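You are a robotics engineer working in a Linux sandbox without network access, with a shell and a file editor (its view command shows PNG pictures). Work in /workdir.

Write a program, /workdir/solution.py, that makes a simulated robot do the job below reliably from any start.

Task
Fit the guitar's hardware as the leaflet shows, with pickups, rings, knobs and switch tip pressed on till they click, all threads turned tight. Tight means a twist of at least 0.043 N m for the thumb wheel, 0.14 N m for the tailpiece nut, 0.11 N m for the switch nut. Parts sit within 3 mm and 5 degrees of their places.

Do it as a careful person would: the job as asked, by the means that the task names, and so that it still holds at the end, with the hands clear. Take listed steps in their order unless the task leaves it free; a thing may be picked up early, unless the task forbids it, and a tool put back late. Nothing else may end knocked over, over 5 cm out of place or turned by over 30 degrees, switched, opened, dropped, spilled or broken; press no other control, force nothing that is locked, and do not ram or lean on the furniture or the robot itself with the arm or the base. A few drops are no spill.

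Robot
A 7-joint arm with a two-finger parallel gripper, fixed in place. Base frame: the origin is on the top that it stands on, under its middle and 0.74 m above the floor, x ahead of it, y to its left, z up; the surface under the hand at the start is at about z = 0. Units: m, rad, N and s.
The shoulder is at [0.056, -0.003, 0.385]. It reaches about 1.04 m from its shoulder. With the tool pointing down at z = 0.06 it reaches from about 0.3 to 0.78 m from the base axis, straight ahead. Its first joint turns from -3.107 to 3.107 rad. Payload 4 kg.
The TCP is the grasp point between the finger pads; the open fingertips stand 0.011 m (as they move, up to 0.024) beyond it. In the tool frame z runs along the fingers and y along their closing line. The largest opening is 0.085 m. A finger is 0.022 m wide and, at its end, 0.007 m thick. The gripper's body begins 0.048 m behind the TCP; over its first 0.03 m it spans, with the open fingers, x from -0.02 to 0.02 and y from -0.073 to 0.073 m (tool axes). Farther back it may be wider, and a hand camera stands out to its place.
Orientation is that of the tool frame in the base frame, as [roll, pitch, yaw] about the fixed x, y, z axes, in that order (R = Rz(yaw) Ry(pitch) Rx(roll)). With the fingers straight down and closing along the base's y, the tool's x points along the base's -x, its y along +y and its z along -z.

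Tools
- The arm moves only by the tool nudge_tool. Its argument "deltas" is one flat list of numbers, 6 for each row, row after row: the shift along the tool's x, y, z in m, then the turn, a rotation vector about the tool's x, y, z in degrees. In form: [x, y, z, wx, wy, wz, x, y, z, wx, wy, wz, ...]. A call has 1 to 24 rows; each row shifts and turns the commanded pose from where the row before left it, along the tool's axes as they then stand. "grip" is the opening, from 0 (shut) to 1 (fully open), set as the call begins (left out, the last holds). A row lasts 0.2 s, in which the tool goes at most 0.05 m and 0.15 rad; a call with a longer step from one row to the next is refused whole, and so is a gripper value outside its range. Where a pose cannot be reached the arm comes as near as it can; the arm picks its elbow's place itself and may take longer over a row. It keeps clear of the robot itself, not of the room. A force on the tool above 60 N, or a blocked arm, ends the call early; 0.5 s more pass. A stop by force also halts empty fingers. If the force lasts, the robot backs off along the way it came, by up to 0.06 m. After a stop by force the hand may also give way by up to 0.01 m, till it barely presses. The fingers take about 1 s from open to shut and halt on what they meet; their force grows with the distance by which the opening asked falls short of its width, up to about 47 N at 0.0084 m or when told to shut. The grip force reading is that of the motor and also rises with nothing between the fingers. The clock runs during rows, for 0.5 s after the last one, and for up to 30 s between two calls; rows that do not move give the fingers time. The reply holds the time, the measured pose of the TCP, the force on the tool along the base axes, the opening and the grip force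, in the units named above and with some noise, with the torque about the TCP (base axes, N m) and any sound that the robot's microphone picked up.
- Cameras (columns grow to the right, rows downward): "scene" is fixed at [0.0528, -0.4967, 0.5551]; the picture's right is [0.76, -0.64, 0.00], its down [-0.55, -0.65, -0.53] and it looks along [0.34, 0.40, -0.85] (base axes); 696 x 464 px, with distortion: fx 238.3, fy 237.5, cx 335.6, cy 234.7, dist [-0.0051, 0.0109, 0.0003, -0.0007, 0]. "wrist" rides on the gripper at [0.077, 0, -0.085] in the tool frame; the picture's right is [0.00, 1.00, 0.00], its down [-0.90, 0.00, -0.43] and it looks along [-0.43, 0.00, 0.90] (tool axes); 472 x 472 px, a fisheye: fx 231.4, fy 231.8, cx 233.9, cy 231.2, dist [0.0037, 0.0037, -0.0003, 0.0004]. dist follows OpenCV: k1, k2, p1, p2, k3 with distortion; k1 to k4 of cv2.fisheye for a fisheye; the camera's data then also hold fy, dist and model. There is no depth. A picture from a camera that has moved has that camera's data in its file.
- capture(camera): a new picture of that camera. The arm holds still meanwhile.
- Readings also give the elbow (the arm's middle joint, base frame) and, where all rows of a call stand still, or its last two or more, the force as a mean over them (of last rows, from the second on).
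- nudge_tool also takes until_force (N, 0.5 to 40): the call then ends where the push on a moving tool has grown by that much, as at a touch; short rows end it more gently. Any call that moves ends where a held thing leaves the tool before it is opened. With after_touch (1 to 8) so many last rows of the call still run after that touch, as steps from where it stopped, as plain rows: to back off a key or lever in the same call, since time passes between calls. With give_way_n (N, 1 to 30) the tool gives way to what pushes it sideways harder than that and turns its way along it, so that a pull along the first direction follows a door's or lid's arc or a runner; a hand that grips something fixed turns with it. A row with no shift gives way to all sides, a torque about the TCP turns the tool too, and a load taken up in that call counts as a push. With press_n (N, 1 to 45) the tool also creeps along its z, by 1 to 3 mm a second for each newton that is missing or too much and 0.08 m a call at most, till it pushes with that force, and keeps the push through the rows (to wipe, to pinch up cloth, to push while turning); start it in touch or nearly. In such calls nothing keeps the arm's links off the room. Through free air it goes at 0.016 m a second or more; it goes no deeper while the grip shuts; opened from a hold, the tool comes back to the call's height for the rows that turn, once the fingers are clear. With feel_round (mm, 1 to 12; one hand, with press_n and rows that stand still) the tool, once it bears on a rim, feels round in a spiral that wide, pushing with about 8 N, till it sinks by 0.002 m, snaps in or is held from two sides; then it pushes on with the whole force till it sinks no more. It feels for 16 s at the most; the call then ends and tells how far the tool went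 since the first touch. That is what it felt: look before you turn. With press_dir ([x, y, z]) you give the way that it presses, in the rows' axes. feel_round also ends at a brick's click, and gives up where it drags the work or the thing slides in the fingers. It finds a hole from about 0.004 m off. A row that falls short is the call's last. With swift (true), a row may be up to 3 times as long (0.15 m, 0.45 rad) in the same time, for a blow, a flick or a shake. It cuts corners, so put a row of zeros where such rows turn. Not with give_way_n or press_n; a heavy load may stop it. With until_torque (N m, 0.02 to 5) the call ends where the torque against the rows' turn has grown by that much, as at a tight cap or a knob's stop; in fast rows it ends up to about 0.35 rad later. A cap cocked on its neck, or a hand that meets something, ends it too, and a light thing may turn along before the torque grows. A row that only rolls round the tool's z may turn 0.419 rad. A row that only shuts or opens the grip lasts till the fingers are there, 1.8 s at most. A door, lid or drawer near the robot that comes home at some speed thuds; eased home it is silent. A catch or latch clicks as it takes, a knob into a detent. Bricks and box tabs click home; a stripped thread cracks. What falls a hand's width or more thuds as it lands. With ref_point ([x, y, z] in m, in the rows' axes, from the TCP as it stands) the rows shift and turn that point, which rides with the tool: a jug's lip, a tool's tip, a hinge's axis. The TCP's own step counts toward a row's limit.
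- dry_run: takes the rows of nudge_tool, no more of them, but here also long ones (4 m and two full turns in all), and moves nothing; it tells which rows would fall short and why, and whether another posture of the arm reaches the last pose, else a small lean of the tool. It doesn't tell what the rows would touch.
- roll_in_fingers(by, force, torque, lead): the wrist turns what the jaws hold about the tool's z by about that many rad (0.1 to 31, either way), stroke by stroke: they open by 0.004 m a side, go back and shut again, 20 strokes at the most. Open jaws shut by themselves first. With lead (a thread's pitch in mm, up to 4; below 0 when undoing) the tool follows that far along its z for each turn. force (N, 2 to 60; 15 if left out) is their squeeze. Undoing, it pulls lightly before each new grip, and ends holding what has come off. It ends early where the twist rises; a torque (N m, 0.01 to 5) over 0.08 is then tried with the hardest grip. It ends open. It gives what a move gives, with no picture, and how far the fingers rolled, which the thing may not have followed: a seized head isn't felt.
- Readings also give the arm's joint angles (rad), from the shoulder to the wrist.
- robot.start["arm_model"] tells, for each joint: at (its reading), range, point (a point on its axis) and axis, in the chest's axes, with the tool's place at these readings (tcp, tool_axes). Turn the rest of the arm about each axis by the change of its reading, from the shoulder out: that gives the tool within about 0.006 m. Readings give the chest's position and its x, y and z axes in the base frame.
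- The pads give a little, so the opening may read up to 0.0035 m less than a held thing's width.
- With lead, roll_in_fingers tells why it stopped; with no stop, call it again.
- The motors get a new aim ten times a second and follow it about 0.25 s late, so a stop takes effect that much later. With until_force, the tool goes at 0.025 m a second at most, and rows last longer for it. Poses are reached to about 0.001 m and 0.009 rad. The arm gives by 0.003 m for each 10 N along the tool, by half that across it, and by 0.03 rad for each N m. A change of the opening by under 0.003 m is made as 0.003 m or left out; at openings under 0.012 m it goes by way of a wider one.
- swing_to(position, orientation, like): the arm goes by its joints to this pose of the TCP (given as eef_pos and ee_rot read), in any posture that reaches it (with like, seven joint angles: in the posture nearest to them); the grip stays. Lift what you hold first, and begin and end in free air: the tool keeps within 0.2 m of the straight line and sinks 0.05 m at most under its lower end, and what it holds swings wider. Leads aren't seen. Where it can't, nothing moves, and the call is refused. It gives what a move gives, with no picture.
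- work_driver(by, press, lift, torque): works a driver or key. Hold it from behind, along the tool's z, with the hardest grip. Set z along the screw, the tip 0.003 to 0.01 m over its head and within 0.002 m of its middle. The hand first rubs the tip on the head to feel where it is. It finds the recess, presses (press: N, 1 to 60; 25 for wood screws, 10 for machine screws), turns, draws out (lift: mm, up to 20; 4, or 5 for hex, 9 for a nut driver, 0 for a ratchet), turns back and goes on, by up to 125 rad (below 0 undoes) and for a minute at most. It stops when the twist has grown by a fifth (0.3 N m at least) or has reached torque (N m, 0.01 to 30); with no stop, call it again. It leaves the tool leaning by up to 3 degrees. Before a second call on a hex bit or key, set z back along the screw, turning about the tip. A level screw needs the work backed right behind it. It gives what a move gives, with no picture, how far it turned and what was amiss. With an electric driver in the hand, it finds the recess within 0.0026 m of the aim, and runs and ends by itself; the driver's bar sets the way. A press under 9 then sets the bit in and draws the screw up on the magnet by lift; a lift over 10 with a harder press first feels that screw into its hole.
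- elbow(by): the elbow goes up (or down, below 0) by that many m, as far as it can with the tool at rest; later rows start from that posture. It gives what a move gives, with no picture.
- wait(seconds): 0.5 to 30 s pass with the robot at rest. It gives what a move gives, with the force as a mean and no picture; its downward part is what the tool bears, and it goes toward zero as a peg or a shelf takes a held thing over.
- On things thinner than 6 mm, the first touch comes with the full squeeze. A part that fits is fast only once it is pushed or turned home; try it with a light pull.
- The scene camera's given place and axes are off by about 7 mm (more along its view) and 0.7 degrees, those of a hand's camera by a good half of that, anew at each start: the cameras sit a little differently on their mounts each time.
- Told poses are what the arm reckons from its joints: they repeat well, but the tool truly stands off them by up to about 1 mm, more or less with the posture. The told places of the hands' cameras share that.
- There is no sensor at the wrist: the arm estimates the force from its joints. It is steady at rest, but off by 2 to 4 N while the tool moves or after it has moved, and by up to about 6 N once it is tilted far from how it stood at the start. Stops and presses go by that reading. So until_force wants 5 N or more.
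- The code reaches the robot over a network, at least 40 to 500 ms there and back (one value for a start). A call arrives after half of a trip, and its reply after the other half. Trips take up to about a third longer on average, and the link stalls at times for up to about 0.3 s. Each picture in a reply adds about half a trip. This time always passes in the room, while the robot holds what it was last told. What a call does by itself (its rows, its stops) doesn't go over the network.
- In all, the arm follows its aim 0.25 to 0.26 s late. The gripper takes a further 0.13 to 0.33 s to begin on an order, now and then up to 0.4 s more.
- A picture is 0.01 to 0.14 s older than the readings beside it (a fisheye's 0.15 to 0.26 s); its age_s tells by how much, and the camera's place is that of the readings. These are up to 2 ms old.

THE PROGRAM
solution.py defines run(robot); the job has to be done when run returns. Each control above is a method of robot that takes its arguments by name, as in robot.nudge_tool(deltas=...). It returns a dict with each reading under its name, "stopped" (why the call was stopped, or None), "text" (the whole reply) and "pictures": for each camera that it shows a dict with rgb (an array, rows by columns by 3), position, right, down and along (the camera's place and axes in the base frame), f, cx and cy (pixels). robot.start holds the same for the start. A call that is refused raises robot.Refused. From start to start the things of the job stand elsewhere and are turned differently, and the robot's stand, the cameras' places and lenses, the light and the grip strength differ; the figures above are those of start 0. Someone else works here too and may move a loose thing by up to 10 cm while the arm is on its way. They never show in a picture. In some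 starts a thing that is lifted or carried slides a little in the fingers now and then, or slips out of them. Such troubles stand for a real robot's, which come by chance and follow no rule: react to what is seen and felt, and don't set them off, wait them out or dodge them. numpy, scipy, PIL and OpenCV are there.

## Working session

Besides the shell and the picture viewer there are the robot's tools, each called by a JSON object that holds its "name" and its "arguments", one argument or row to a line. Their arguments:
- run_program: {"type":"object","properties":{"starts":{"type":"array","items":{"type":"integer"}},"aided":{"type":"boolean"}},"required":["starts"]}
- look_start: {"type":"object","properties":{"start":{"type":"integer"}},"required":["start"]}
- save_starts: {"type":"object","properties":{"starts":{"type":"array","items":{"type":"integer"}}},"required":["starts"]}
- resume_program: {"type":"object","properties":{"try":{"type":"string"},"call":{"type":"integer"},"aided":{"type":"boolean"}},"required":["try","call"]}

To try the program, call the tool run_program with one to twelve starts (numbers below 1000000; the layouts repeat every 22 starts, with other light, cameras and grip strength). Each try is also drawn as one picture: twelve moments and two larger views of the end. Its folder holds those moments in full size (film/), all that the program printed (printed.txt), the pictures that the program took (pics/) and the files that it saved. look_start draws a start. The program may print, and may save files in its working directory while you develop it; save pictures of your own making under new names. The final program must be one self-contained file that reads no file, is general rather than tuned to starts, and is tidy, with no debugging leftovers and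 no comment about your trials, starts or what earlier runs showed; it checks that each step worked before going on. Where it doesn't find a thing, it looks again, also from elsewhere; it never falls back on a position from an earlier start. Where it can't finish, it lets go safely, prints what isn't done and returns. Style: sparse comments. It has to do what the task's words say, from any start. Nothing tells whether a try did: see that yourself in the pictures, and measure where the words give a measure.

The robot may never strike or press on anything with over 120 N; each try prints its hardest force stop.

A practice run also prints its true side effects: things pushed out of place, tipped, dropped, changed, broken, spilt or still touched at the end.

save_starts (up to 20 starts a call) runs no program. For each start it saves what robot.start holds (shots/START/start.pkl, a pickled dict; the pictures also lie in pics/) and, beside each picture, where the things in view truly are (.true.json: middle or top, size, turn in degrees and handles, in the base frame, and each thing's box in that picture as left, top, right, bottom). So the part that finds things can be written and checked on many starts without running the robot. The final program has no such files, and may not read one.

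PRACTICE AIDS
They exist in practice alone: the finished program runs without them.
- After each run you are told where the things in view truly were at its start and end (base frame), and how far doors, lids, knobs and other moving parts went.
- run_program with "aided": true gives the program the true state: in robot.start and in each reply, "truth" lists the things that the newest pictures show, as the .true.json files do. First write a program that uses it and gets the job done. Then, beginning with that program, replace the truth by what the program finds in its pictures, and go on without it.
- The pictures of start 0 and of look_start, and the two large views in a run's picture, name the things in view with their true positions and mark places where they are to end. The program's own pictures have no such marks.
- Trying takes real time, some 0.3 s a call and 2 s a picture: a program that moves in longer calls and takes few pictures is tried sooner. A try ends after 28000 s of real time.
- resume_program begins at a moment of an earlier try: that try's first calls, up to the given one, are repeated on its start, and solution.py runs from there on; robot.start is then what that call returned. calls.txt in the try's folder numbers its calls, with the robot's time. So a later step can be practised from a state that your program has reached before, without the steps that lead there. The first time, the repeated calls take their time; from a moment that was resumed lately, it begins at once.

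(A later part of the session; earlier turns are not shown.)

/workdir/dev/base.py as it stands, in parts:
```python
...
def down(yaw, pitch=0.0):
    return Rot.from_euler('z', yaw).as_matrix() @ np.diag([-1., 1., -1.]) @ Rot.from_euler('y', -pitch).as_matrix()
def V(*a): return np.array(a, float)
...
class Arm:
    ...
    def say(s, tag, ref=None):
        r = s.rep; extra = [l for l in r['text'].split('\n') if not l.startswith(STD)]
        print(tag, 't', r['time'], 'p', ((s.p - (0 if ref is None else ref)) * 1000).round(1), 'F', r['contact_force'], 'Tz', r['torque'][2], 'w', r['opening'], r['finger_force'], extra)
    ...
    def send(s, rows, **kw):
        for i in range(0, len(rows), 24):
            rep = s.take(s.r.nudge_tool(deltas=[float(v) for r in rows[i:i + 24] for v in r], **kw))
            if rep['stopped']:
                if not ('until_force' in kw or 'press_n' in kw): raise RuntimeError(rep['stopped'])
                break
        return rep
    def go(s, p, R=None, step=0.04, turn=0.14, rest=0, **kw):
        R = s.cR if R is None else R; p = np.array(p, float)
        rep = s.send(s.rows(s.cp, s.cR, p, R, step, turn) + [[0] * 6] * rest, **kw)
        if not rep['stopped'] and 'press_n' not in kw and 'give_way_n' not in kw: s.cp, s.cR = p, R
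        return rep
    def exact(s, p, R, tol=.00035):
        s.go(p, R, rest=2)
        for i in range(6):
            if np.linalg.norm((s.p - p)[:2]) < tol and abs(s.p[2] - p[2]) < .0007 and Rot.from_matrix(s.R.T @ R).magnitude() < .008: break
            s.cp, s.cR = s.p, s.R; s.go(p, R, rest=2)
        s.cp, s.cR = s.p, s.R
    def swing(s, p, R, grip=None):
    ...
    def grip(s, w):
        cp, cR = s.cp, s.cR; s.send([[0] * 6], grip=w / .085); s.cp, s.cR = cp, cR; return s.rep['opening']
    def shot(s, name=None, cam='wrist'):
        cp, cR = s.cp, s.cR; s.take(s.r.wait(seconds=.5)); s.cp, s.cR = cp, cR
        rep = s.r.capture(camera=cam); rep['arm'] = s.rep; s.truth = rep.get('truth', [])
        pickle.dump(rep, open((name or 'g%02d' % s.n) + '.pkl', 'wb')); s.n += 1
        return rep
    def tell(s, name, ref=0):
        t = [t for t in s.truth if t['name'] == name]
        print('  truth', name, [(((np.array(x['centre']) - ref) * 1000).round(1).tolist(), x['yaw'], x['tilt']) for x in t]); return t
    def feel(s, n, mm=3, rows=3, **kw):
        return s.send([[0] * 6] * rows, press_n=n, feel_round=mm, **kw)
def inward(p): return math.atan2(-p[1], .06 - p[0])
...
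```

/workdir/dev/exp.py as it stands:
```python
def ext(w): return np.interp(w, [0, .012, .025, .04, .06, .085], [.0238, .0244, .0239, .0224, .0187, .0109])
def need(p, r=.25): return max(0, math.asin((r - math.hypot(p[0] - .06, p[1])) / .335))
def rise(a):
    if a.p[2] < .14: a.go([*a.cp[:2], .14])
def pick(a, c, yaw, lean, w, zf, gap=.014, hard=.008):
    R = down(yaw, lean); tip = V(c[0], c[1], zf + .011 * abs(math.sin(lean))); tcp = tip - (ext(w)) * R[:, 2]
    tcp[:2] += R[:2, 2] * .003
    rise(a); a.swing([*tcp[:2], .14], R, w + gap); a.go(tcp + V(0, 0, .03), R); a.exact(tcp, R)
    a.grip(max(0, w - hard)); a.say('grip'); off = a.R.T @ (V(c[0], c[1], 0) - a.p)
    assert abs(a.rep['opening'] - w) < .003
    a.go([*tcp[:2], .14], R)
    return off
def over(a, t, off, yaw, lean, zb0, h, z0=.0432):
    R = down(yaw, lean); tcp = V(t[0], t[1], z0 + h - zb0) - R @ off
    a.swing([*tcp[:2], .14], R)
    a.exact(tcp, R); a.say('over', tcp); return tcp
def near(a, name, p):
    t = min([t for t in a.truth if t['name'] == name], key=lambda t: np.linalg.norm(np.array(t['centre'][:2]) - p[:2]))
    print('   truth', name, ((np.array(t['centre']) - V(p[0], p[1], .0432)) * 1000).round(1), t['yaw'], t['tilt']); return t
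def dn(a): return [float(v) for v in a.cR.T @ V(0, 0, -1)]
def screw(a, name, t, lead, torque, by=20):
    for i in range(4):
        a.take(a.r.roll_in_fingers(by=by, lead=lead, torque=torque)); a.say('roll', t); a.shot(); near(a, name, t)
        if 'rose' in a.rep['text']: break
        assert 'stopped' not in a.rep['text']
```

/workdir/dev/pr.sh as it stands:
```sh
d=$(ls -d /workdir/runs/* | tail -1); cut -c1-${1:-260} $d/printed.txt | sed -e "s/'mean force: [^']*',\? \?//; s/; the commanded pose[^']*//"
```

```bash
cd /workdir && bash dev/pr.sh 250 | grep -v '^over' | head -48
```

```text
grip t 18.2 p [ 170.9 -139.    41.8] F [-1.0, -0.3, -1.7] Tz -0.04 w 0.0189 45.5 []
feel t 32.0 p [ -0.3  -0.5 -17.4] F [1.0, 1.2, -0.9] Tz 0.25 w 0.0189 45.9 ['the tool went since the first touch: [-0.0001, -0.0001, 0.0]', 'stopped in row 3: it sank and bears again, or is held from two sides; the 
roll t 102.6 p [-1.  -1.4 70.2] F [-1.2, -0.4, -0.9] Tz 0.06 w 0.0285 0.1 ['fingers rolled: 16.755', 'strokes: 6']
   truth thumb wheel [ 0.2 -0.8  7.8] 115.0 0
roll t 158.1 p [-0.7 -1.1 67.8] F [-1.6, -0.1, -1.1] Tz 0.02 w 0.0281 0.1 ['fingers rolled: 8.133', 'strokes: 5', 'stopped: the twist at the wrist rose to the torque asked for']
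   truth thumb wheel [ 0.2 -0.8  6.8] 1.0 0
roll t 171.8 p [-0.6 -1.2 67.6] F [-0.1, -2.2, -1.8] Tz 0.05 w 0.0285 0.0 ['fingers rolled: 0.017', 'strokes: 2', 'stopped: the twist at the wrist rose to the torque asked for']
   truth thumb wheel [ 0.2 -0.8  6.8] 3.0 0
roll t 185.4 p [-0.2 -1.8 67.9] F [-1.3, -1.7, -1.0] Tz -0.02 w 0.0285 0.2 ['fingers rolled: 0.035', 'strokes: 2', 'stopped: the twist at the wrist rose to the torque asked for']
   truth thumb wheel [ 0.2 -0.8  6.8] 3.0 0
grip t 198.7 p [ 168.9 -187.7   41.6] F [-0.2, -0.8, -1.3] Tz 0.1 w 0.0189 33.6 []
feel t 215.5 p [  0.3   0.4 -17.3] F [0.9, -1.2, -0.4] Tz 0.16 w 0.0189 33.1 ['the tool went since the first touch: [-0.0001, 0.0002, -0.0003]', 'stopped in row 3: it sank and bears again, or is held from two sides;
roll t 292.3 p [-1.5 -0.7 69.9] F [-0.9, -2.5, -1.4] Tz -0.02 w 0.0285 0.1 ['fingers rolled: 16.581', 'strokes: 6']
   truth thumb wheel [ 0.2 -0.8  7.8] 136.0 0
roll t 346.7 p [-0.6 -0.7 67.6] F [-0.3, -0.6, -1.6] Tz 0.03 w 0.0285 0.1 ['fingers rolled: 8.308', 'strokes: 5', 'stopped: the twist at the wrist rose to the torque asked for']
   truth thumb wheel [ 0.2 -0.8  6.8] 10.0 0
roll t 360.3 p [-0.5 -0.4 67.6] F [-1.2, 0.5, -1.3] Tz 0.08 w 0.0285 0.1 ['fingers rolled: 0.017', 'strokes: 2', 'stopped: the twist at the wrist rose to the torque asked for']
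   truth thumb wheel [ 0.2 -0.8  6.8] 9.0 0
roll t 373.9 p [-0.5 -0.2 67.5] F [-2.9, 0.4, -0.5] Tz 0.07 w 0.0285 0.0 ['fingers rolled: 0.035', 'strokes: 2', 'stopped: the twist at the wrist rose to the torque asked for']
   truth thumb wheel [ 0.2 -0.8  6.8] 7.0 0
grip t 394.5 p [ 471.6 -356.9   25.6] F [-0.3, -2.6, -1.1] Tz 0.03 w 0.0181 31.6 []
feel t 420.0 p [  1.5  -1.1 -23. ] F [-1.4, 0.0, -1.3] Tz 0.06 w 0.0181 31.6 ['the tool went since the first touch: [0.0012, -0.0009, -0.0006]', 'stopped in row 3: it sank and bears again, or is held from two sides; 
   truth guitar tailpiece [ 1.2 -1.8  5.8] 90.0 0
grip t 436.9 p [  30.1 -324.1   27.6] F [-0.8, 0.6, -3.2] Tz 0.22 w 0.02 45.7 []
feel t 460.1 p [-0.3 -0.5 -4.9] F [0.1, 0.6, -0.2] Tz 0.13 w 0.02 45.6 ['the tool went since the first touch: [-0.0001, 0.0, -0.0002]', 'stopped in row 3: it sank and bears again, or is held from two sides; the comma
   truth tailpiece nut [ 0.2 -0.8 23.8] 132.0 0
roll t 526.4 p [-0.6 -0.8 85.6] F [-1.4, -0.7, -2.5] Tz 0.08 w 0.0303 0.0 ['fingers rolled: 16.581', 'strokes: 6']
   truth tailpiece nut [ 0.2 -0.8 21.8] -101.0 0
roll t 588.1 p [-0.5 -1.2 84. ] F [-2.0, -1.3, -2.9] Tz -0.03 w 0.0296 0.1 ['fingers rolled: 12.566', 'strokes: 5']
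   truth tailpiece nut [ 0.2 -0.8 19.8] -106.0 0
roll t 642.6 p [-0.  -0.9 82.7] F [-2.2, -2.3, -1.7] Tz -0.13 w 0.0296 0.0 ['fingers rolled: 8.308', 'strokes: 5', 'stopped: the twist at the wrist rose to the torque asked for']
   truth tailpiece nut [ 0.2 -0.8 18.8] 126.0 0
roll t 656.4 p [-0.  -1.1 82.7] F [-1.6, -0.7, -2.5] Tz -0.06 w 0.0296 0.1 ['fingers rolled: 0.0', 'strokes: 2', 'stopped: the twist at the wrist rose to the torque asked for']
   truth tailpiece nut [ 0.2 -0.8 18.8] 124.0 0
grip t 683.0 p [ 106.  -218.9   27.3] F [-1.9, -3.1, -0.6] Tz -0.12 w 0.0196 46.0 []
feel t 708.7 p [-0.4 -0.3 -4.3] F [-2.4, -1.4, -1.8] Tz 0.11 w 0.0196 46.0 ['the tool went since the first touch: [-0.0004, -0.0001, -0.0002]', 'stopped in row 3: it sank and bears again, or is held from two sides;
   truth tailpiece nut [ 0.2 -0.8 23.8] -65.0 0
   truth tailpiece nut [ 0.2 -0.8 23.8] -65.0 0
roll t 788.2 p [-0.1 -1.  85.7] F [-0.4, -0.4, -1.8] Tz 0.02 w 0.0296 0.1 ['fingers rolled: 16.406', 'strokes: 6']
   truth tailpiece nut [ 0.2 -0.8 21.8] 74.0 0
roll t 862.1 p [-0.5 -0.9 81.7] F [0.0, -0.5, -1.7] Tz 0.03 w 0.0296 0.1 ['fingers rolled: 15.708', 'strokes: 6']
   truth tailpiece nut [ 0.2 -0.8 18.8] -108.0 0
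roll t 902.6 p [-0.5 -0.4 80.7] F [-0.3, -1.4, -1.2] Tz 0.05 w 0.0296 0.1 ['fingers rolled: 5.166', 'strokes: 4', 'stopped: the twist at the wrist rose to the torque asked for']
   truth tailpiece nut [ 0.2 -0.8 18.8] -70.0 0
roll t 916.4 p [-0.4 -0.5 80.7] F [-2.9, -0.2, -1.6] Tz 0.06 w 0.0296 0.0 ['fingers rolled: 0.017', 'strokes: 2', 'stopped: the twist at the wrist rose to the torque asked for']
   truth tailpiece nut [ 0.2 -0.8 18.8] -72.0 0
grip t 929.9 p [ 505.1 -174.1   26.3] F [-2.5, -0.3, -0.6] Tz -0.05 w 0.0052 0.1 []
Traceback (most recent call last):
```

```bash
cd /workdir && tail -14 runs/009_start1/calls.txt | tr '\n' ';'
cat dev/base.py dev/exp.py > solution.py; cat >> solution.py <<'E'
O = V(.3028, .0214, 0); D = math.radians
def run(robot):
    a = Arm(robot)
    t = O + V(0, .15, 0)
    off = pick(a, V(.510, -.101), D(-13 + 90), 0, .014, .002)
    a.shot()
    tcp = over(a, t, off, pi, 0, 0, .024)
    a.feel(8); a.say('feel', tcp); a.grip(.026); a.shot(); near(a, 'guitar bridge', t)
    for c, yaw, v in [(V(.4, .493), 107 + 90, 0), (V(.164, .43), -82 - 90, .096)]:
        t = O + V(0, v, 0)
        off = pick(a, c, D(yaw), 0, .038, .017)
        a.shot()
        tcp = over(a, t, off, pi, need(t, .252), 0, .002)
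        a.feel(8, press_dir=dn(a)); a.say('feel', tcp); a.shot(); near(a, 'guitar pickup', t)
        for n in (15, 25, 35, 45):
            a.send([[0] * 6] * 5, press_n=n, press_dir=dn(a)); a.say('press%d' % n, tcp)
        a.grip(.044); a.shot(); near(a, 'guitar pickup', t)
    rise(a); a.shot()
E
```

```text
152 863.3 s wait;153 863.5 s capture;154 902.6 s roll_in_fingers;155 903.9 s wait;156 904.1 s capture;157 916.4 s roll_in_fingers;158 917.7 s wait;159 917.9 s capture;160 919.1 s nudge_tool;161 923.6 s nudge_tool;162 925.0 s nudge_tool;163 927.1 s nudge_tool;164 928.4 s nudge_tool;165 929.9 s nudge_tool;
```

{"name": "resume_program", "arguments": {
  "try": "runs/009_start1",
  "call": 158,
  "aided": true
}}

```text
start 1: the program ran to its end; ended at 1051 s after 76 calls; force stops 0; side effects: none; picture: runs/010_start1/film.png
truly, at the start (base frame, m): guitar bridge middle [0.505, -0.174, 0.006], turned -14.0 degrees; guitar tailpiece middle [0.472, -0.357, 0.006], turned -1.0 degrees; switch plate middle [0.168, -0.235, 0.018], turned 90.0 degrees; guitar pickup middle [0.164, 0.43, 0.013], turned -82.0 degrees; pickup ring middle [0.403, -0.17, 0.004], turned -2.0 degrees; guitar pickup middle [0.4, 0.493, 0.013], turned 107.0 degrees; pickup ring middle [0.398, -0.342, 0.004], turned 6.0 degrees; thumb wheel middle [0.168, -0.135, 0.019], turned -90.0 degrees; tailpiece nut middle [0.106, -0.218, 0.007], turned -175.0 degrees; thumb wheel middle [0.168, -0.186, 0.019], turned -87.0 degrees; tailpiece nut middle [0.03, -0.324, 0.007], turned -10.0 degrees; volume knob middle [0.233, -0.135, 0.008], turned -90.0 degrees; volume knob middle [0.103, -0.448, 0.008], turned -146.0 degrees; tone knob middle [0.327, -0.202, 0.008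], turned -92.0 degrees; tone knob middle [0.231, -0.212, 0.008], turned -82.0 degrees; switch nut middle [0.168, -0.284, 0.02], turned -102.0 degrees
truly, at the end (base frame, m): guitar bridge middle [0.303, 0.171, 0.059], turned 90.0 degrees; guitar tailpiece middle [0.304, 0.222, 0.049], turned 90.0 degrees; switch plate middle [0.168, -0.235, 0.018], turned 90.0 degrees; guitar pickup middle [0.303, 0.117, 0.042], turned -90.0 degrees; pickup ring middle [0.403, -0.17, 0.004], turned -2.0 degrees; guitar pickup middle [0.303, 0.021, 0.043], turned 91.0 degrees; pickup ring middle [0.398, -0.342, 0.004], turned 6.0 degrees; tailpiece nut middle [0.344, 0.223, 0.062], turned -72.0 degrees; thumb wheel middle [0.34, 0.171, 0.05], turned 7.0 degrees; tailpiece nut middle [0.262, 0.223, 0.062], turned 125.0 degrees; volume knob middle [0.233, -0.135, 0.008], turned -90.0 degrees; volume knob middle [0.103, -0.448, 0.008], turned -146.0 degrees; tone knob middle [0.327, -0.202, 0.008], turned -92.0 degrees; tone knob middle [0.231, -0.212, 0.008], turned -82.0 degrees; switch nut middle [0.168, -0.284, 0.02], turned -102.0 degrees; switch tip middle [0.485, -0.261, 0.006], turned 43.0 degrees
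-1.4] Tz 0.18 w 0.0141 36.1 ['mean force: [-0.53, -2.09, 1.06]', 'the tool went since the first touch: [0.0005, -0.0007, -0.0117]', 'stopped in row 3: it sank and bears again, or is held from two sides; the commanded pose is now the measured one']
   truth guitar bridge [ 0.2 -0.4 15.8] 90.0 0
grip t 964.5 p [399.8 493.   39.9] F [-1.3, 1.3, -2.2] Tz -0.01 w 0.0381 44.4 ['mean force: [-1.23, 1.44, -2.38]']
over t 973.7 p [0.1 0.1 0.1] F [-1.0, -1.1, -3.0] Tz 0.11 w 0.0381 44.3 ['mean force: [-0.99, -1.06, -3.08]']
feel t 986.3 p [  0.    0.3 -14.7] F [-2.3, 1.7, -0.6] Tz -0.07 w 0.0381 44.6 ['mean force: [-1.97, 0.44, 3.92]', 'the tool went since the first touch: [-0.0002, 0.0, 0.0]', 'stopped in row 3: it sank and bears again, or is held from two sides; the commanded pose is now the measured one']
   truth guitar pickup [ 0.2 -0.4  0.8] 90.0 1
press15 t 989.5 p [  0.    0.4 -14.9] F [-3.1, 0.8, 13.8] Tz -0.04 w 0.0381 44.7 ['mean force: [-3.09, 0.95, 12.52]']
press25 t 991.3 p [  0.    0.4 -15. ] F [-3.5, 0.5, 22.5] Tz -0.04 w 0.0381 45.1 ['mean force: [-3.51, 0.68, 22.09]']
press35 t 993.0 p [ -0.1   0.9 -16.6] F [-4.5, 2.8, 33.7] Tz 0.04 w 0.0381 44.9 ['mean force: [-3.98, 1.63, 30.81]', 'heard: snap']
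press45 t 994.7 p [ -0.1   1.1 -17.1] F [-3.5, 0.2, 44.0] Tz -0.52 w 0.0381 44.6 ['mean force: [-3.52, 1.44, 42.34]']
   truth guitar pickup [ 0.2 -0.4 -0.2] 91.0 0
grip t 1010.5 p [163.9 429.8  39. ] F [-1.9, 0.3, -2.0] Tz -0.07 w 0.0381 44.6 ['mean force: [-1.99, -0.15, -1.66]']
over t 1026.1 p [-0.3 -0.5 -0.3] F [0.8, -0.3, -2.6] Tz -0.04 w 0.0381 44.8 ['mean force: [0.79, -0.27, -2.59]']
feel t 1035.7 p [  0.6  -0.8 -14.7] F [-0.9, 1.8, -1.6] Tz -0.02 w 0.0381 45.2 ['mean force: [0.51, -0.84, 4.25]', 'the tool went since the first touch: [0.0006, -0.001, 0.0003]', 'stopped in row 3: it sank and bears again, or is held from two sides; the commanded pose is now the measured one']
   truth guitar pickup [ 1.2 -0.4  0.8] -90.0 1
press15 t 1039.0 p [  0.8  -0.6 -15.1] F [-1.8, 1.0, 12.4] Tz -0.03 w 0.0381 44.7 ['mean force: [-1.93, 1.11, 12.53]']
press25 t 1040.7 p [  0.4  -0.3 -16.3] F [-3.5, 3.0, 23.3] Tz 0.04 w 0.0381 45.5 ['mean force: [-3.17, 1.93, 21.52]', 'heard: snap']
press35 t 1042.4 p [  0.4  -0.3 -16.4] F [-4.1, 1.2, 33.9] Tz 0.05 w 0.0381 44.6 ['mean force: [-4.04, 1.39, 32.83]']
press45 t 1044.2 p [  0.5  -0.4 -17.8] F [-4.7, 0.8, 42.8] Tz 0.11 w 0.0381 45.0 ['mean force: [-4.51, 0.68, 41.45]']
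   truth guitar pickup [ 0.2 -0.4 -1.2] -90.0 0
```

```bash
cd /workdir && tail -2 runs/010_start1/calls.txt
cat dev/base.py dev/exp.py > solution.py; cat >> solution.py <<'E'
O = V(.3028, .0214, 0); D = math.radians
def run(robot):
    a = Arm(robot)
    for c, yaw, v in [(V(.403, -.17), -2 + 90, 0), (V(.398, -.342), 6 + 90, .096)]:
        t = O + V(0, v, 0); lean = need(t, .252)
        off = pick(a, c, D(yaw), lean, .047, .002, hard=.003)
        a.shot()
        tcp = over(a, t, off, pi, lean, 0, .014)
        a.feel(8, press_dir=dn(a)); a.say('feel', tcp); a.shot(); near(a, 'pickup ring', t)
        a.grip(.051); a.go(a.cp + V(0, 0, .03)); a.shot(); near(a, 'pickup ring', t)
        R = down(pi / 2); 
        if lean: R = Rot.from_euler('y', lean).as_matrix() @ R
        p = t + V(0, 0, .0432 + .008) - ext(.074) * R[:, 2]
        a.swing(p + V(0, 0, .03), R, .074); a.exact(p + V(0, 0, .006), R)
        for n in (8, 15, 25, 35, 45):
            a.send([[0] * 6] * 5, press_n=n); a.say('press%d' % n, p)
        a.go(a.cp + V(0, 0, .03)); a.shot(); near(a, 'pickup ring', t)
    t = O + V(.08, -.048, 0)
    c = V(.168, -.235); off = pick(a, c, inward(c), 0, .036, .015)
    tcp = over(a, t, off, inward(t), 0, .016, .03)
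    a.feel(8); a.say('feel', tcp); a.grip(.046); a.shot(); near(a, 'switch plate', t)
    c = V(.168, -.284); off = pick(a, c, inward(c), 0, .021, .018)
    tcp = over(a, t, off, inward(t), 0, .016, .03)
    a.feel(8); a.say('feel', tcp); a.shot(); near(a, 'switch nut', t)
    screw(a, 'switch nut', t, .8, .17)
    a.go(a.cp + V(0, 0, .04)); a.shot()
    for c, name, t in [(V(.233, -.135), 'volume knob', (-.088, .082)), (V(.231, -.212), 'tone knob', (-.114, .196))]:
        t = O + V(*t, 0); lean = max(need(t), need(c, .24))
        off = pick(a, c, inward(c), lean, .025, .003)
        tcp = over(a, t, off, inward(t), lean, 0, .015)
        a.feel(8, press_dir=dn(a)); a.say('feel', tcp); a.shot(); near(a, name, t)
        for n in (15, 25, 35, 45):
            a.send([[0] * 6] * 5, press_n=n, press_dir=dn(a)); a.say('press%d' % n, tcp)
            if 'heard' in a.rep['text']: break
        a.grip(.035); a.shot(); near(a, name, t)
    rise(a); a.shot()
    h = V(math.cos(D(43)), math.sin(D(43)), 0); c = V(.485, -.261, .006)
    a.swing(c + V(0, 0, .14), down(pi), .03); a.go(c + V(0, 0, .07) - V(.03, 0, 0)); a.shot(); print(a.tell('switch tip'))
E
```

```text
233 1050.2 s wait
234 1050.5 s capture
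```

{"name": "resume_program", "arguments": {
  "try": "runs/010_start1",
  "call": 233,
  "aided": true
}}

```text
start 1: the program crashed; ended at 1118 s after 41 calls; force stops 0; side effects: none; picture: runs/011_start1/film.png
truly, at the start (base frame, m): guitar bridge middle [0.505, -0.174, 0.006], turned -14.0 degrees; guitar tailpiece middle [0.472, -0.357, 0.006], turned -1.0 degrees; switch plate middle [0.168, -0.235, 0.018], turned 90.0 degrees; guitar pickup middle [0.164, 0.43, 0.013], turned -82.0 degrees; pickup ring middle [0.403, -0.17, 0.004], turned -2.0 degrees; guitar pickup middle [0.4, 0.493, 0.013], turned 107.0 degrees; pickup ring middle [0.398, -0.342, 0.004], turned 6.0 degrees; thumb wheel middle [0.168, -0.135, 0.019], turned -90.0 degrees; tailpiece nut middle [0.106, -0.218, 0.007], turned -175.0 degrees; thumb wheel middle [0.168, -0.186, 0.019], turned -87.0 degrees; tailpiece nut middle [0.03, -0.324, 0.007], turned -10.0 degrees; volume knob middle [0.233, -0.135, 0.008], turned -90.0 degrees; volume knob middle [0.103, -0.448, 0.008], turned -146.0 degrees; tone knob middle [0.327, -0.202, 0.008], turned -92.0 degrees; tone knob middle [0.231, -0.212, 0.008], turned -82.0 degrees; switch nut middle [0.168, -0.284, 0.02], turned -102.0 degrees
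truly, at the end (base frame, m): guitar bridge middle [0.303, 0.171, 0.059], turned 90.0 degrees; guitar tailpiece middle [0.304, 0.222, 0.049], turned 90.0 degrees; switch plate middle [0.168, -0.235, 0.018], turned 90.0 degrees; guitar pickup middle [0.303, 0.117, 0.042], turned -90.0 degrees; pickup ring middle [0.303, 0.021, 0.047], turned 90.0 degrees; guitar pickup middle [0.303, 0.021, 0.043], turned 91.0 degrees; pickup ring middle [0.398, -0.342, 0.004], turned 6.0 degrees; tailpiece nut middle [0.262, 0.223, 0.062], turned 125.0 degrees; volume knob middle [0.233, -0.135, 0.008], turned -90.0 degrees; volume knob middle [0.103, -0.448, 0.008], turned -146.0 degrees; tone knob middle [0.231, -0.212, 0.008], turned -82.0 degrees; switch nut middle [0.168, -0.284, 0.02], turned -102.0 degrees; switch tip middle [0.485, -0.261, 0.006], turned 43.0 degrees; electric guitar middle [0.301, -0.128, 0.037], turned -90.0 degrees; guitar leaflet middle [0.637, -0.22, 0.133], turned -90.0 degrees; guitar plan middle [0.599, 0.343, 0.133], turned -94.0 degrees
grip t 1068.2 p [ 402.8 -170.    24. ] F [-3.2, -1.0, -0.4] Tz -0.13 w 0.0466 16.2 ['mean force: [-2.93, -0.95, -0.38]']
over t 1084.3 p [ 0.3 -0.2  0.2] F [-0.9, -1.6, -0.8] Tz -0.06 w 0.0466 16.8 ['mean force: [-0.84, -1.8, -0.75]']
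feel t 1091.2 p [  0.8   0.7 -11.9] F [-1.5, 1.6, 0.7] Tz 0.06 w 0.0466 17.6 ['mean force: [-1.64, 1.28, 6.5]', 'the tool went since the first touch: [0.0002, 0.0007, -0.0047]', 'stopped in row 3: it sank and bears again, or is held from two sides; the commanded pose is now the measured one']
   truth pickup ring [ 0.2 -0.4  5.8] 90.0 3
   truth pickup ring [ 0.2 -0.4  4.8] 90.0 0
press8 t 1110.3 p [0.8 0.4 2.4] F [-1.2, -3.5, 10.8] Tz 0.06 w 0.0725 4.6 ['mean force: [-1.28, -3.0, 7.21]']
press15 t 1112.0 p [1.  0.3 2.2] F [-1.4, -2.3, 13.6] Tz 0.05 w 0.0729 6.3 ['mean force: [-1.23, -2.47, 14.01]']
press25 t 1113.7 p [1.1 0.  1.8] F [-4.8, -1.7, 3.3] Tz 0.05 w 0.0722 3.2 ['mean force: [-1.11, -3.24, 20.9]', 'heard: snap', 'stopped in row 5: the held thing left the tool; the commanded pose is now the measured one']
press35 t 1115.4 p [2.3 0.3 0.2] F [-3.8, -3.5, 36.0] Tz -0.02 w 0.0755 17.1 ['mean force: [-3.42, -2.94, 29.01]']
press45 t 1117.2 p [ 2.5  0.3 -0.3] F [-3.4, -4.4, 44.2] Tz 0.02 w 0.0762 20.8 ['mean force: [-3.45, -4.28, 43.32]']
Traceback (most recent call last):
  File "solution.py", line 144, in run
    a.go(a.cp + V(0, 0, .03)); a.shot(); near(a, 'pickup ring', t)
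    ~~~~^^^^^^^^^^^^^^^^^^^^^
  File "solution.py", line 71, in go
    rep = s.send(s.rows(s.cp, s.cR, p, R, step, turn) + [[0] * 6] * rest, **kw)
  File "solution.py", line 66, in send
    if not ('until_force' in kw or 'press_n' in kw): raise RuntimeError(rep['stopped'])
                                                     ^^^^^^^^^^^^^^^^^^^^^^^^^^^^^^^^^^
RuntimeError: stopped in row 1: the held thing left the tool; the commanded pose is now the measured one
```

```bash
cd /workdir && bash dev/pr.sh 230 | grep -v '^over' | head -48
```

```text
grip t 1068.2 p [ 402.8 -170.    24. ] F [-3.2, -1.0, -0.4] Tz -0.13 w 0.0466 16.2 []
feel t 1091.2 p [  0.8   0.7 -11.9] F [-1.5, 1.6, 0.7] Tz 0.06 w 0.0466 17.6 ['the tool went since the first touch: [0.0002, 0.0007, -0.0047]', 'stopped in row 3: it sank and bears again, or is he
   truth pickup ring [ 0.2 -0.4  5.8] 90.0 3
   truth pickup ring [ 0.2 -0.4  4.8] 90.0 0
press8 t 1110.3 p [0.8 0.4 2.4] F [-1.2, -3.5, 10.8] Tz 0.06 w 0.0725 4.6 []
press15 t 1112.0 p [1.  0.3 2.2] F [-1.4, -2.3, 13.6] Tz 0.05 w 0.0729 6.3 []
press25 t 1113.7 p [1.1 0.  1.8] F [-4.8, -1.7, 3.3] Tz 0.05 w 0.0722 3.2 ['heard: snap', 'stopped in row 5: the held thing left the tool']
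press35 t 1115.4 p [2.3 0.3 0.2] F [-3.8, -3.5, 36.0] Tz -0.02 w 0.0755 17.1 []
press45 t 1117.2 p [ 2.5  0.3 -0.3] F [-3.4, -4.4, 44.2] Tz 0.02 w 0.0762 20.8 []
Traceback (most recent call last):
  File "solution.py", line 144, in run
    a.go(a.cp + V(0, 0, .03)); a.shot(); near(a, 'pickup ring', t)
    ~~~~^^^^^^^^^^^^^^^^^^^^^
  File "solution.py", line 71, in go
    rep = s.send(s.rows(s.cp, s.cR, p, R, step, turn) + [[0] * 6] * rest, **kw)
  File "solution.py", line 66, in send
    if not ('until_force' in kw or 'press_n' in kw): raise RuntimeError(rep['stopped'])
                                                     ^^^^^^^^^^^^^^^^^^^^^^^^^^^^^^^^^^
RuntimeError: stopped in row 1: the held thing left the tool
```

```bash
cd /workdir && tail -2 runs/011_start1/calls.txt
python3 - <<'E'
s=open('/workdir/solution.py').read()
s=s.replace("[(V(.403, -.17), -2 + 90, 0), (V(.398, -.342), 6 + 90, .096)]","[(V(.398, -.342), 6 + 90, .096)]")
s=s.replace("if not ('until_force' in kw or 'press_n' in kw): raise","if not ('until_force' in kw or 'press_n' in kw or 'left the tool' in rep['stopped']): raise")
s=s.replace("""a.send([[0] * 6] * 5, press_n=n); a.say('press%d' % n, p)
""","""a.send([[0] * 6] * 5, press_n=n); a.say('press%d' % n, p)
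            if 'heard' in a.rep['text']: break
""")
s=s.replace("    a = Arm(robot)\n","    a = Arm(robot); rise(a); rise(a)\n")
open('/workdir/solution.py','w').write(s)
E
```

```text
273 1117.2 s nudge_tool
274 1118.0 s nudge_tool
```

{"name": "resume_program", "arguments": {
  "try": "runs/011_start1",
  "call": 274,
  "aided": true
}}

```text
start 1: the program crashed; ended at 1463 s after 90 calls; force stops 1, the hardest at 72 N; side effects: wj guitar is still touched; picture: runs/012_start1/film.png
truly, at the start (base frame, m): guitar bridge middle [0.505, -0.174, 0.006], turned -14.0 degrees; guitar tailpiece middle [0.472, -0.357, 0.006], turned -1.0 degrees; switch plate middle [0.168, -0.235, 0.018], turned 90.0 degrees; guitar pickup middle [0.164, 0.43, 0.013], turned -82.0 degrees; pickup ring middle [0.403, -0.17, 0.004], turned -2.0 degrees; guitar pickup middle [0.4, 0.493, 0.013], turned 107.0 degrees; pickup ring middle [0.398, -0.342, 0.004], turned 6.0 degrees; thumb wheel middle [0.168, -0.135, 0.019], turned -90.0 degrees; tailpiece nut middle [0.106, -0.218, 0.007], turned -175.0 degrees; thumb wheel middle [0.168, -0.186, 0.019], turned -87.0 degrees; tailpiece nut middle [0.03, -0.324, 0.007], turned -10.0 degrees; volume knob middle [0.233, -0.135, 0.008], turned -90.0 degrees; volume knob middle [0.103, -0.448, 0.008], turned -146.0 degrees; tone knob middle [0.327, -0.202, 0.008], turned -92.0 degrees; tone knob middle [0.231, -0.212, 0.008], turned -82.0 degrees; switch nut middle [0.168, -0.284, 0.02], turned -102.0 degrees
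truly, at the end (base frame, m): guitar bridge middle [0.303, 0.171, 0.059], turned 90.0 degrees; guitar tailpiece middle [0.304, 0.222, 0.049], turned 90.0 degrees; switch plate middle [0.383, -0.026, 0.045], turned 151.0 degrees; guitar pickup middle [0.303, 0.117, 0.042], turned -90.0 degrees; pickup ring middle [0.303, 0.021, 0.047], turned 90.0 degrees; guitar pickup middle [0.303, 0.021, 0.043], turned 91.0 degrees; pickup ring middle [0.303, 0.117, 0.047], turned 91.0 degrees; thumb wheel middle [0.266, 0.171, 0.05], turned 3.0 degrees; tailpiece nut middle [0.344, 0.223, 0.062], turned -71.0 degrees; thumb wheel middle [0.34, 0.171, 0.05], turned 7.0 degrees; tailpiece nut middle [0.262, 0.223, 0.062], turned 125.0 degrees; volume knob middle [0.233, -0.135, 0.008], turned -90.0 degrees; volume knob middle [0.103, -0.448, 0.008], turned -146.0 degrees; tone knob middle [0.231, -0.212, 0.008], turned -82.0 degrees; switch nut middle [0.383, -0.027, 0.051], turned -45.0 degrees; switch tip middle [0.485, -0.261, 0.006], turned 43.0 degrees
0. ] F [-1.8, -1.3, -1.1] Tz 0.08 w 0.0207 44.7 ['mean force: [-1.88, -1.34, -1.06]']
feel t 1252.2 p [  0.1   0.1 -16.6] F [-3.4, -3.1, 2.5] Tz 0.08 w 0.0207 44.4 ['mean force: [-1.84, 0.14, 6.86]', 'the tool went since the first touch: [-0.0001, 0.0001, -0.0007]']
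   truth switch nut [ 0.2 -0.4 17.8] -41.0 0
roll t 1318.0 p [-0.9  0.5 78.5] F [-1.6, -0.9, -1.1] Tz 0.01 w 0.0311 0.1 ['mean force: [-1.47, -0.8, -1.62]', 'fingers rolled: 16.581', 'strokes: 6']
   truth switch nut [ 0.2 -0.4 13.8] 83.0 0
roll t 1379.6 p [-0.2 -0.1 74.7] F [-0.5, -1.3, -0.9] Tz 0.03 w 0.0311 0.0 ['mean force: [-0.36, -1.16, -1.85]', 'fingers rolled: 12.566', 'strokes: 5']
   truth switch nut [ 0.2 -0.4  9.8] 81.0 0
roll t 1433.9 p [ 0.2  0.1 73. ] F [-1.6, -2.4, -0.5] Tz -0.12 w 0.0311 0.0 ['mean force: [-1.58, -2.35, -0.52]', 'fingers rolled: 8.308', 'strokes: 5', 'stopped: the twist at the wrist rose to the torque asked for']
   truth switch nut [ 0.2 -0.4  7.8] -44.0 0
roll t 1447.3 p [ 0.2  0.1 72.9] F [-1.5, -2.0, -0.6] Tz -0.02 w 0.0311 0.1 ['mean force: [-1.57, -2.04, -0.59]', 'fingers rolled: 0.0', 'strokes: 2', 'stopped: the twist at the wrist rose to the torque asked for']
   truth switch nut [ 0.2 -0.4  7.8] -45.0 0
Traceback (most recent call last):
  File "solution.py", line 157, in run
    off = pick(a, c, inward(c), lean, .025, .003)
  File "solution.py", line 110, in pick
    rise(a); a.swing([*tcp[:2], .14], R, w + gap); a.go(tcp + V(0, 0, .03), R); a.exact(tcp, R)
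                                                                                ~~~~~~~^^^^^^^^
  File "solution.py", line 78, in exact
    s.cp, s.cR = s.p, s.R; s.go(p, R, rest=2)
                           ~~~~^^^^^^^^^^^^^^
  File "solution.py", line 71, in go
    rep = s.send(s.rows(s.cp, s.cR, p, R, step, turn) + [[0] * 6] * rest, **kw)
  File "solution.py", line 66, in send
    if not ('until_force' in kw or 'press_n' in kw or 'left the tool' in rep['stopped']): raise RuntimeError(rep['stopped'])
                                                                                          ^^^^^^^^^^^^^^^^^^^^^^^^^^^^^^^^^^
RuntimeError: stopped in row 2: the force on the tool passed its limit at 72 N (the readings are from after the stop); the commanded pose is now the measured one
```

```bash
cd /workdir && bash dev/pr.sh 230 | grep -v '^over' | head -36
```

```text
grip t 1134.7 p [ 398.6 -342.5   23.4] F [-3.2, 1.3, 0.1] Tz -0.15 w 0.0474 16.9 []
feel t 1152.2 p [  0.2  -1.5 -13.5] F [-0.9, 0.1, -1.5] Tz -0.04 w 0.0474 16.9 ['the tool went since the first touch: [0.0004, -0.0009, -0.0004]', 'stopped in row 3: it sank and bears again, or 
   truth pickup ring [ 0.2 -0.4  4.8] 90.0 0
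   truth pickup ring [ 0.2 -0.4  4.8] 90.0 0
press8 t 1167.3 p [0.4 0.3 2.5] F [-0.4, -1.3, 9.9] Tz -0.04 w 0.0725 3.8 []
press15 t 1169.1 p [0.2 0.4 2.3] F [-0.6, -0.8, 14.4] Tz -0.03 w 0.0729 6.0 []
press25 t 1170.8 p [0.1 0.6 1.7] F [-1.2, -2.3, 24.9] Tz -0.04 w 0.074 11.8 []
press35 t 1173.1 p [ 0.   0.4 -1.4] F [-3.5, -2.1, 30.0] Tz -0.14 w 0.0788 15.2 ['heard: snap']
   truth pickup ring [ 0.2 -0.4  3.8] 91.0 0
grip t 1186.7 p [ 167.8 -234.9   38.3] F [-0.6, -0.6, -0.6] Tz 0.03 w 0.0355 45.1 []
feel t 1211.0 p [ -0.6   0.9 -28.9] F [-1.3, -1.3, -1.4] Tz 0.07 w 0.0355 44.9 ['the tool went since the first touch: [-0.0004, 0.0015, 0.0003]', 'stopped in row 3: it sank and bears again, or i
   truth switch plate [0.2 0.6 1.8] 151.0 0
grip t 1222.7 p [ 167.7 -283.7   42.1] F [-1.1, -1.0, -0.7] Tz -0.06 w 0.0207 45.1 []
feel t 1252.2 p [  0.1   0.1 -16.6] F [-3.4, -3.1, 2.5] Tz 0.08 w 0.0207 44.4 ['the tool went since the first touch: [-0.0001, 0.0001, -0.0007]']
   truth switch nut [ 0.2 -0.4 17.8] -41.0 0
roll t 1318.0 p [-0.9  0.5 78.5] F [-1.6, -0.9, -1.1] Tz 0.01 w 0.0311 0.1 ['fingers rolled: 16.581', 'strokes: 6']
   truth switch nut [ 0.2 -0.4 13.8] 83.0 0
roll t 1379.6 p [-0.2 -0.1 74.7] F [-0.5, -1.3, -0.9] Tz 0.03 w 0.0311 0.0 ['fingers rolled: 12.566', 'strokes: 5']
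   truth switch nut [ 0.2 -0.4  9.8] 81.0 0
roll t 1433.9 p [ 0.2  0.1 73. ] F [-1.6, -2.4, -0.5] Tz -0.12 w 0.0311 0.0 ['fingers rolled: 8.308', 'strokes: 5', 'stopped: the twist at the wrist rose to the torque asked for']
   truth switch nut [ 0.2 -0.4  7.8] -44.0 0
roll t 1447.3 p [ 0.2  0.1 72.9] F [-1.5, -2.0, -0.6] Tz -0.02 w 0.0311 0.1 ['fingers rolled: 0.0', 'strokes: 2', 'stopped: the twist at the wrist rose to the torque asked for']
   truth switch nut [ 0.2 -0.4  7.8] -45.0 0
Traceback (most recent call last):
  File "solution.py", line 157, in run
    off = pick(a, c, inward(c), lean, .025, .003)
  File "solution.py", line 110, in pick
    rise(a); a.swing([*tcp[:2], .14], R, w + gap); a.go(tcp + V(0, 0, .03), R); a.exact(tcp, R)
                                                                                ~~~~~~~^^^^^^^^
  File "solution.py", line 78, in exact
    s.cp, s.cR = s.p, s.R; s.go(p, R, rest=2)
                           ~~~~^^^^^^^^^^^^^^
```

```bash
cd /workdir && tail -12 runs/012_start1/calls.txt | tr '\n' ';'
cat dev/base.py dev/exp.py > solution.py; cat >> solution.py <<'E'
O = V(.3028, .0214, 0); D = math.radians
def run(robot):
    a = Arm(robot); rise(a)
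    for c, name, t in [(V(.233, -.135), 'volume knob', (-.088, .082)), (V(.231, -.212), 'tone knob', (-.114, .196))]:
        t = O + V(*t, 0); lean = need(t)
        off = pick(a, c, pi, lean, .025, .003)
        tcp = over(a, t, off, inward(t), lean, 0, .015)
        a.feel(8, press_dir=dn(a)); a.say('feel', tcp); a.shot(); near(a, name, t)
        for n in (15, 25, 35, 45):
            a.send([[0] * 6] * 5, press_n=n, press_dir=dn(a)); a.say('press%d' % n, tcp)
            if 'heard' in a.rep['text']: break
        a.grip(.035); a.shot(); near(a, name, t)
    rise(a); a.shot()
    c = V(.485, -.261, .006)
    a.swing(c + V(0, 0, .14), down(0.2), .03); a.go(c + V(0.02, 0, .07)); a.shot('tip'); print(a.tell('switch tip'))
    a.go(c + V(0, 0, .14))
    for i, (yaw, w) in enumerate([(pi, .085), (pi / 2, .085), (pi / 2, .02), (-pi / 2, .02)]):
        a.swing(V(.27, -.30, .36), down(yaw), w); a.shot('s%d' % i, 'scene')
E
```

```text
353 1448.8 s capture;354 1449.8 s nudge_tool;355 1451.1 s wait;356 1451.3 s capture;357 1452.3 s nudge_tool;358 1455.7 s nudge_tool;359 1457.0 s nudge_tool;360 1458.3 s nudge_tool;361 1459.7 s nudge_tool;362 1461.0 s nudge_tool;363 1462.3 s nudge_tool;364 1463.4 s nudge_tool;
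```

{"name": "resume_program", "arguments": {
  "try": "runs/012_start1",
  "call": 357,
  "aided": true
}}

```text
start 1: the program ran to its end; ended at 1580 s after 72 calls; force stops 0; side effects: none; picture: runs/013_start1/film.png
truly, at the start (base frame, m): guitar bridge middle [0.505, -0.174, 0.006], turned -14.0 degrees; guitar tailpiece middle [0.472, -0.357, 0.006], turned -1.0 degrees; switch plate middle [0.168, -0.235, 0.018], turned 90.0 degrees; guitar pickup middle [0.164, 0.43, 0.013], turned -82.0 degrees; pickup ring middle [0.403, -0.17, 0.004], turned -2.0 degrees; guitar pickup middle [0.4, 0.493, 0.013], turned 107.0 degrees; pickup ring middle [0.398, -0.342, 0.004], turned 6.0 degrees; thumb wheel middle [0.168, -0.135, 0.019], turned -90.0 degrees; tailpiece nut middle [0.106, -0.218, 0.007], turned -175.0 degrees; thumb wheel middle [0.168, -0.186, 0.019], turned -87.0 degrees; tailpiece nut middle [0.03, -0.324, 0.007], turned -10.0 degrees; volume knob middle [0.233, -0.135, 0.008], turned -90.0 degrees; volume knob middle [0.103, -0.448, 0.008], turned -146.0 degrees; tone knob middle [0.327, -0.202, 0.008], turned -92.0 degrees; tone knob middle [0.231, -0.212, 0.008], turned -82.0 degrees; switch nut middle [0.168, -0.284, 0.02], turned -102.0 degrees
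truly, at the end (base frame, m): guitar bridge middle [0.303, 0.171, 0.059], turned 90.0 degrees; guitar tailpiece middle [0.304, 0.222, 0.049], turned 90.0 degrees; switch plate middle [0.383, -0.026, 0.045], turned 151.0 degrees; pickup ring middle [0.303, 0.021, 0.047], turned 90.0 degrees; guitar pickup middle [0.303, 0.021, 0.043], turned 91.0 degrees; pickup ring middle [0.303, 0.117, 0.047], turned 91.0 degrees; tailpiece nut middle [0.262, 0.223, 0.062], turned 125.0 degrees; volume knob middle [0.215, 0.103, 0.053], turned -56.0 degrees; volume knob middle [0.103, -0.448, 0.008], turned -146.0 degrees; tone knob middle [0.189, 0.217, 0.053], turned -21.0 degrees; switch nut middle [0.383, -0.027, 0.051], turned -45.0 degrees; switch tip middle [0.485, -0.261, 0.006], turned 43.0 degrees
grip t 1468.0 p [ 237.1 -135.3   28.1] F [-0.1, 0.4, -2.0] Tz -0.01 w 0.0244 45.1 ['mean force: [-0.08, 0.47, -2.18]']
over t 1476.6 p [-0.2  0.2 -0. ] F [-2.6, 2.3, -0.9] Tz 0.04 w 0.0244 44.7 ['mean force: [-2.62, 2.28, -0.82]']
feel t 1483.4 p [  0.3  -0.2 -11.9] F [-1.0, 0.9, -0.1] Tz 0.09 w 0.0244 44.8 ['mean force: [-1.61, 0.15, 5.12]', 'the tool went since the first touch: [0.0004, -0.0003, 0.0002]', 'stopped in row 3: it sank and bears again, or is held from two sides; the commanded pose is now the measured one']
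   truth volume knob [ 0.2 -0.4 10.8] -56.0 0
press15 t 1486.7 p [  0.    0.  -13.4] F [0.2, 1.2, 13.1] Tz 0.15 w 0.0244 44.9 ['mean force: [-0.12, 1.08, 12.17]', 'heard: snap']
   truth volume knob [ 0.2 -0.4  9.8] -56.0 0
grip t 1507.8 p [ 231.5 -211.4   26.8] F [-2.0, -1.7, -1.0] Tz -0.04 w 0.0244 44.5 ['mean force: [-2.05, -1.75, -0.91]']
over t 1523.7 p [-0.1  0.4  0.2] F [-0.4, -0.4, -0.8] Tz 0.03 w 0.0244 44.2 ['mean force: [-0.4, -0.36, -0.76]']
feel t 1527.2 p [  0.6  -0.6 -12.2] F [-2.5, -1.9, 0.3] Tz 0.01 w 0.0244 44.5 ['mean force: [-1.43, -1.54, 3.98]', 'the tool went since the first touch: [0.0003, -0.0005, -0.0084]', 'stopped in row 3: it sank and bears again, or is held from two sides; the commanded pose is now the measured one']
   truth tone knob [ 0.2 -0.4 10.8] -22.0 0
press15 t 1530.5 p [  0.5  -0.6 -12.4] F [-2.5, -2.3, 14.4] Tz 0.02 w 0.0244 44.0 ['mean force: [-2.55, -2.39, 13.69]']
press25 t 1532.3 p [  0.2  -1.  -13.2] F [-2.2, -2.9, 23.3] Tz 0.0 w 0.0244 44.4 ['mean force: [-2.46, -2.8, 22.62]', 'heard: snap']
   truth tone knob [ 0.2 -0.4  9.8] -21.0 0
  truth switch tip [([485.0, -261.0, 6.0], 43.0, 90)]
[{'name': 'switch tip', 'centre': [0.485, -0.261, 0.006], 'size': [0.012, 0.012, 0.019], 'yaw': 43.0, 'tilt': 90, 'foot_top_z': [0.0, 0.012]}]
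```

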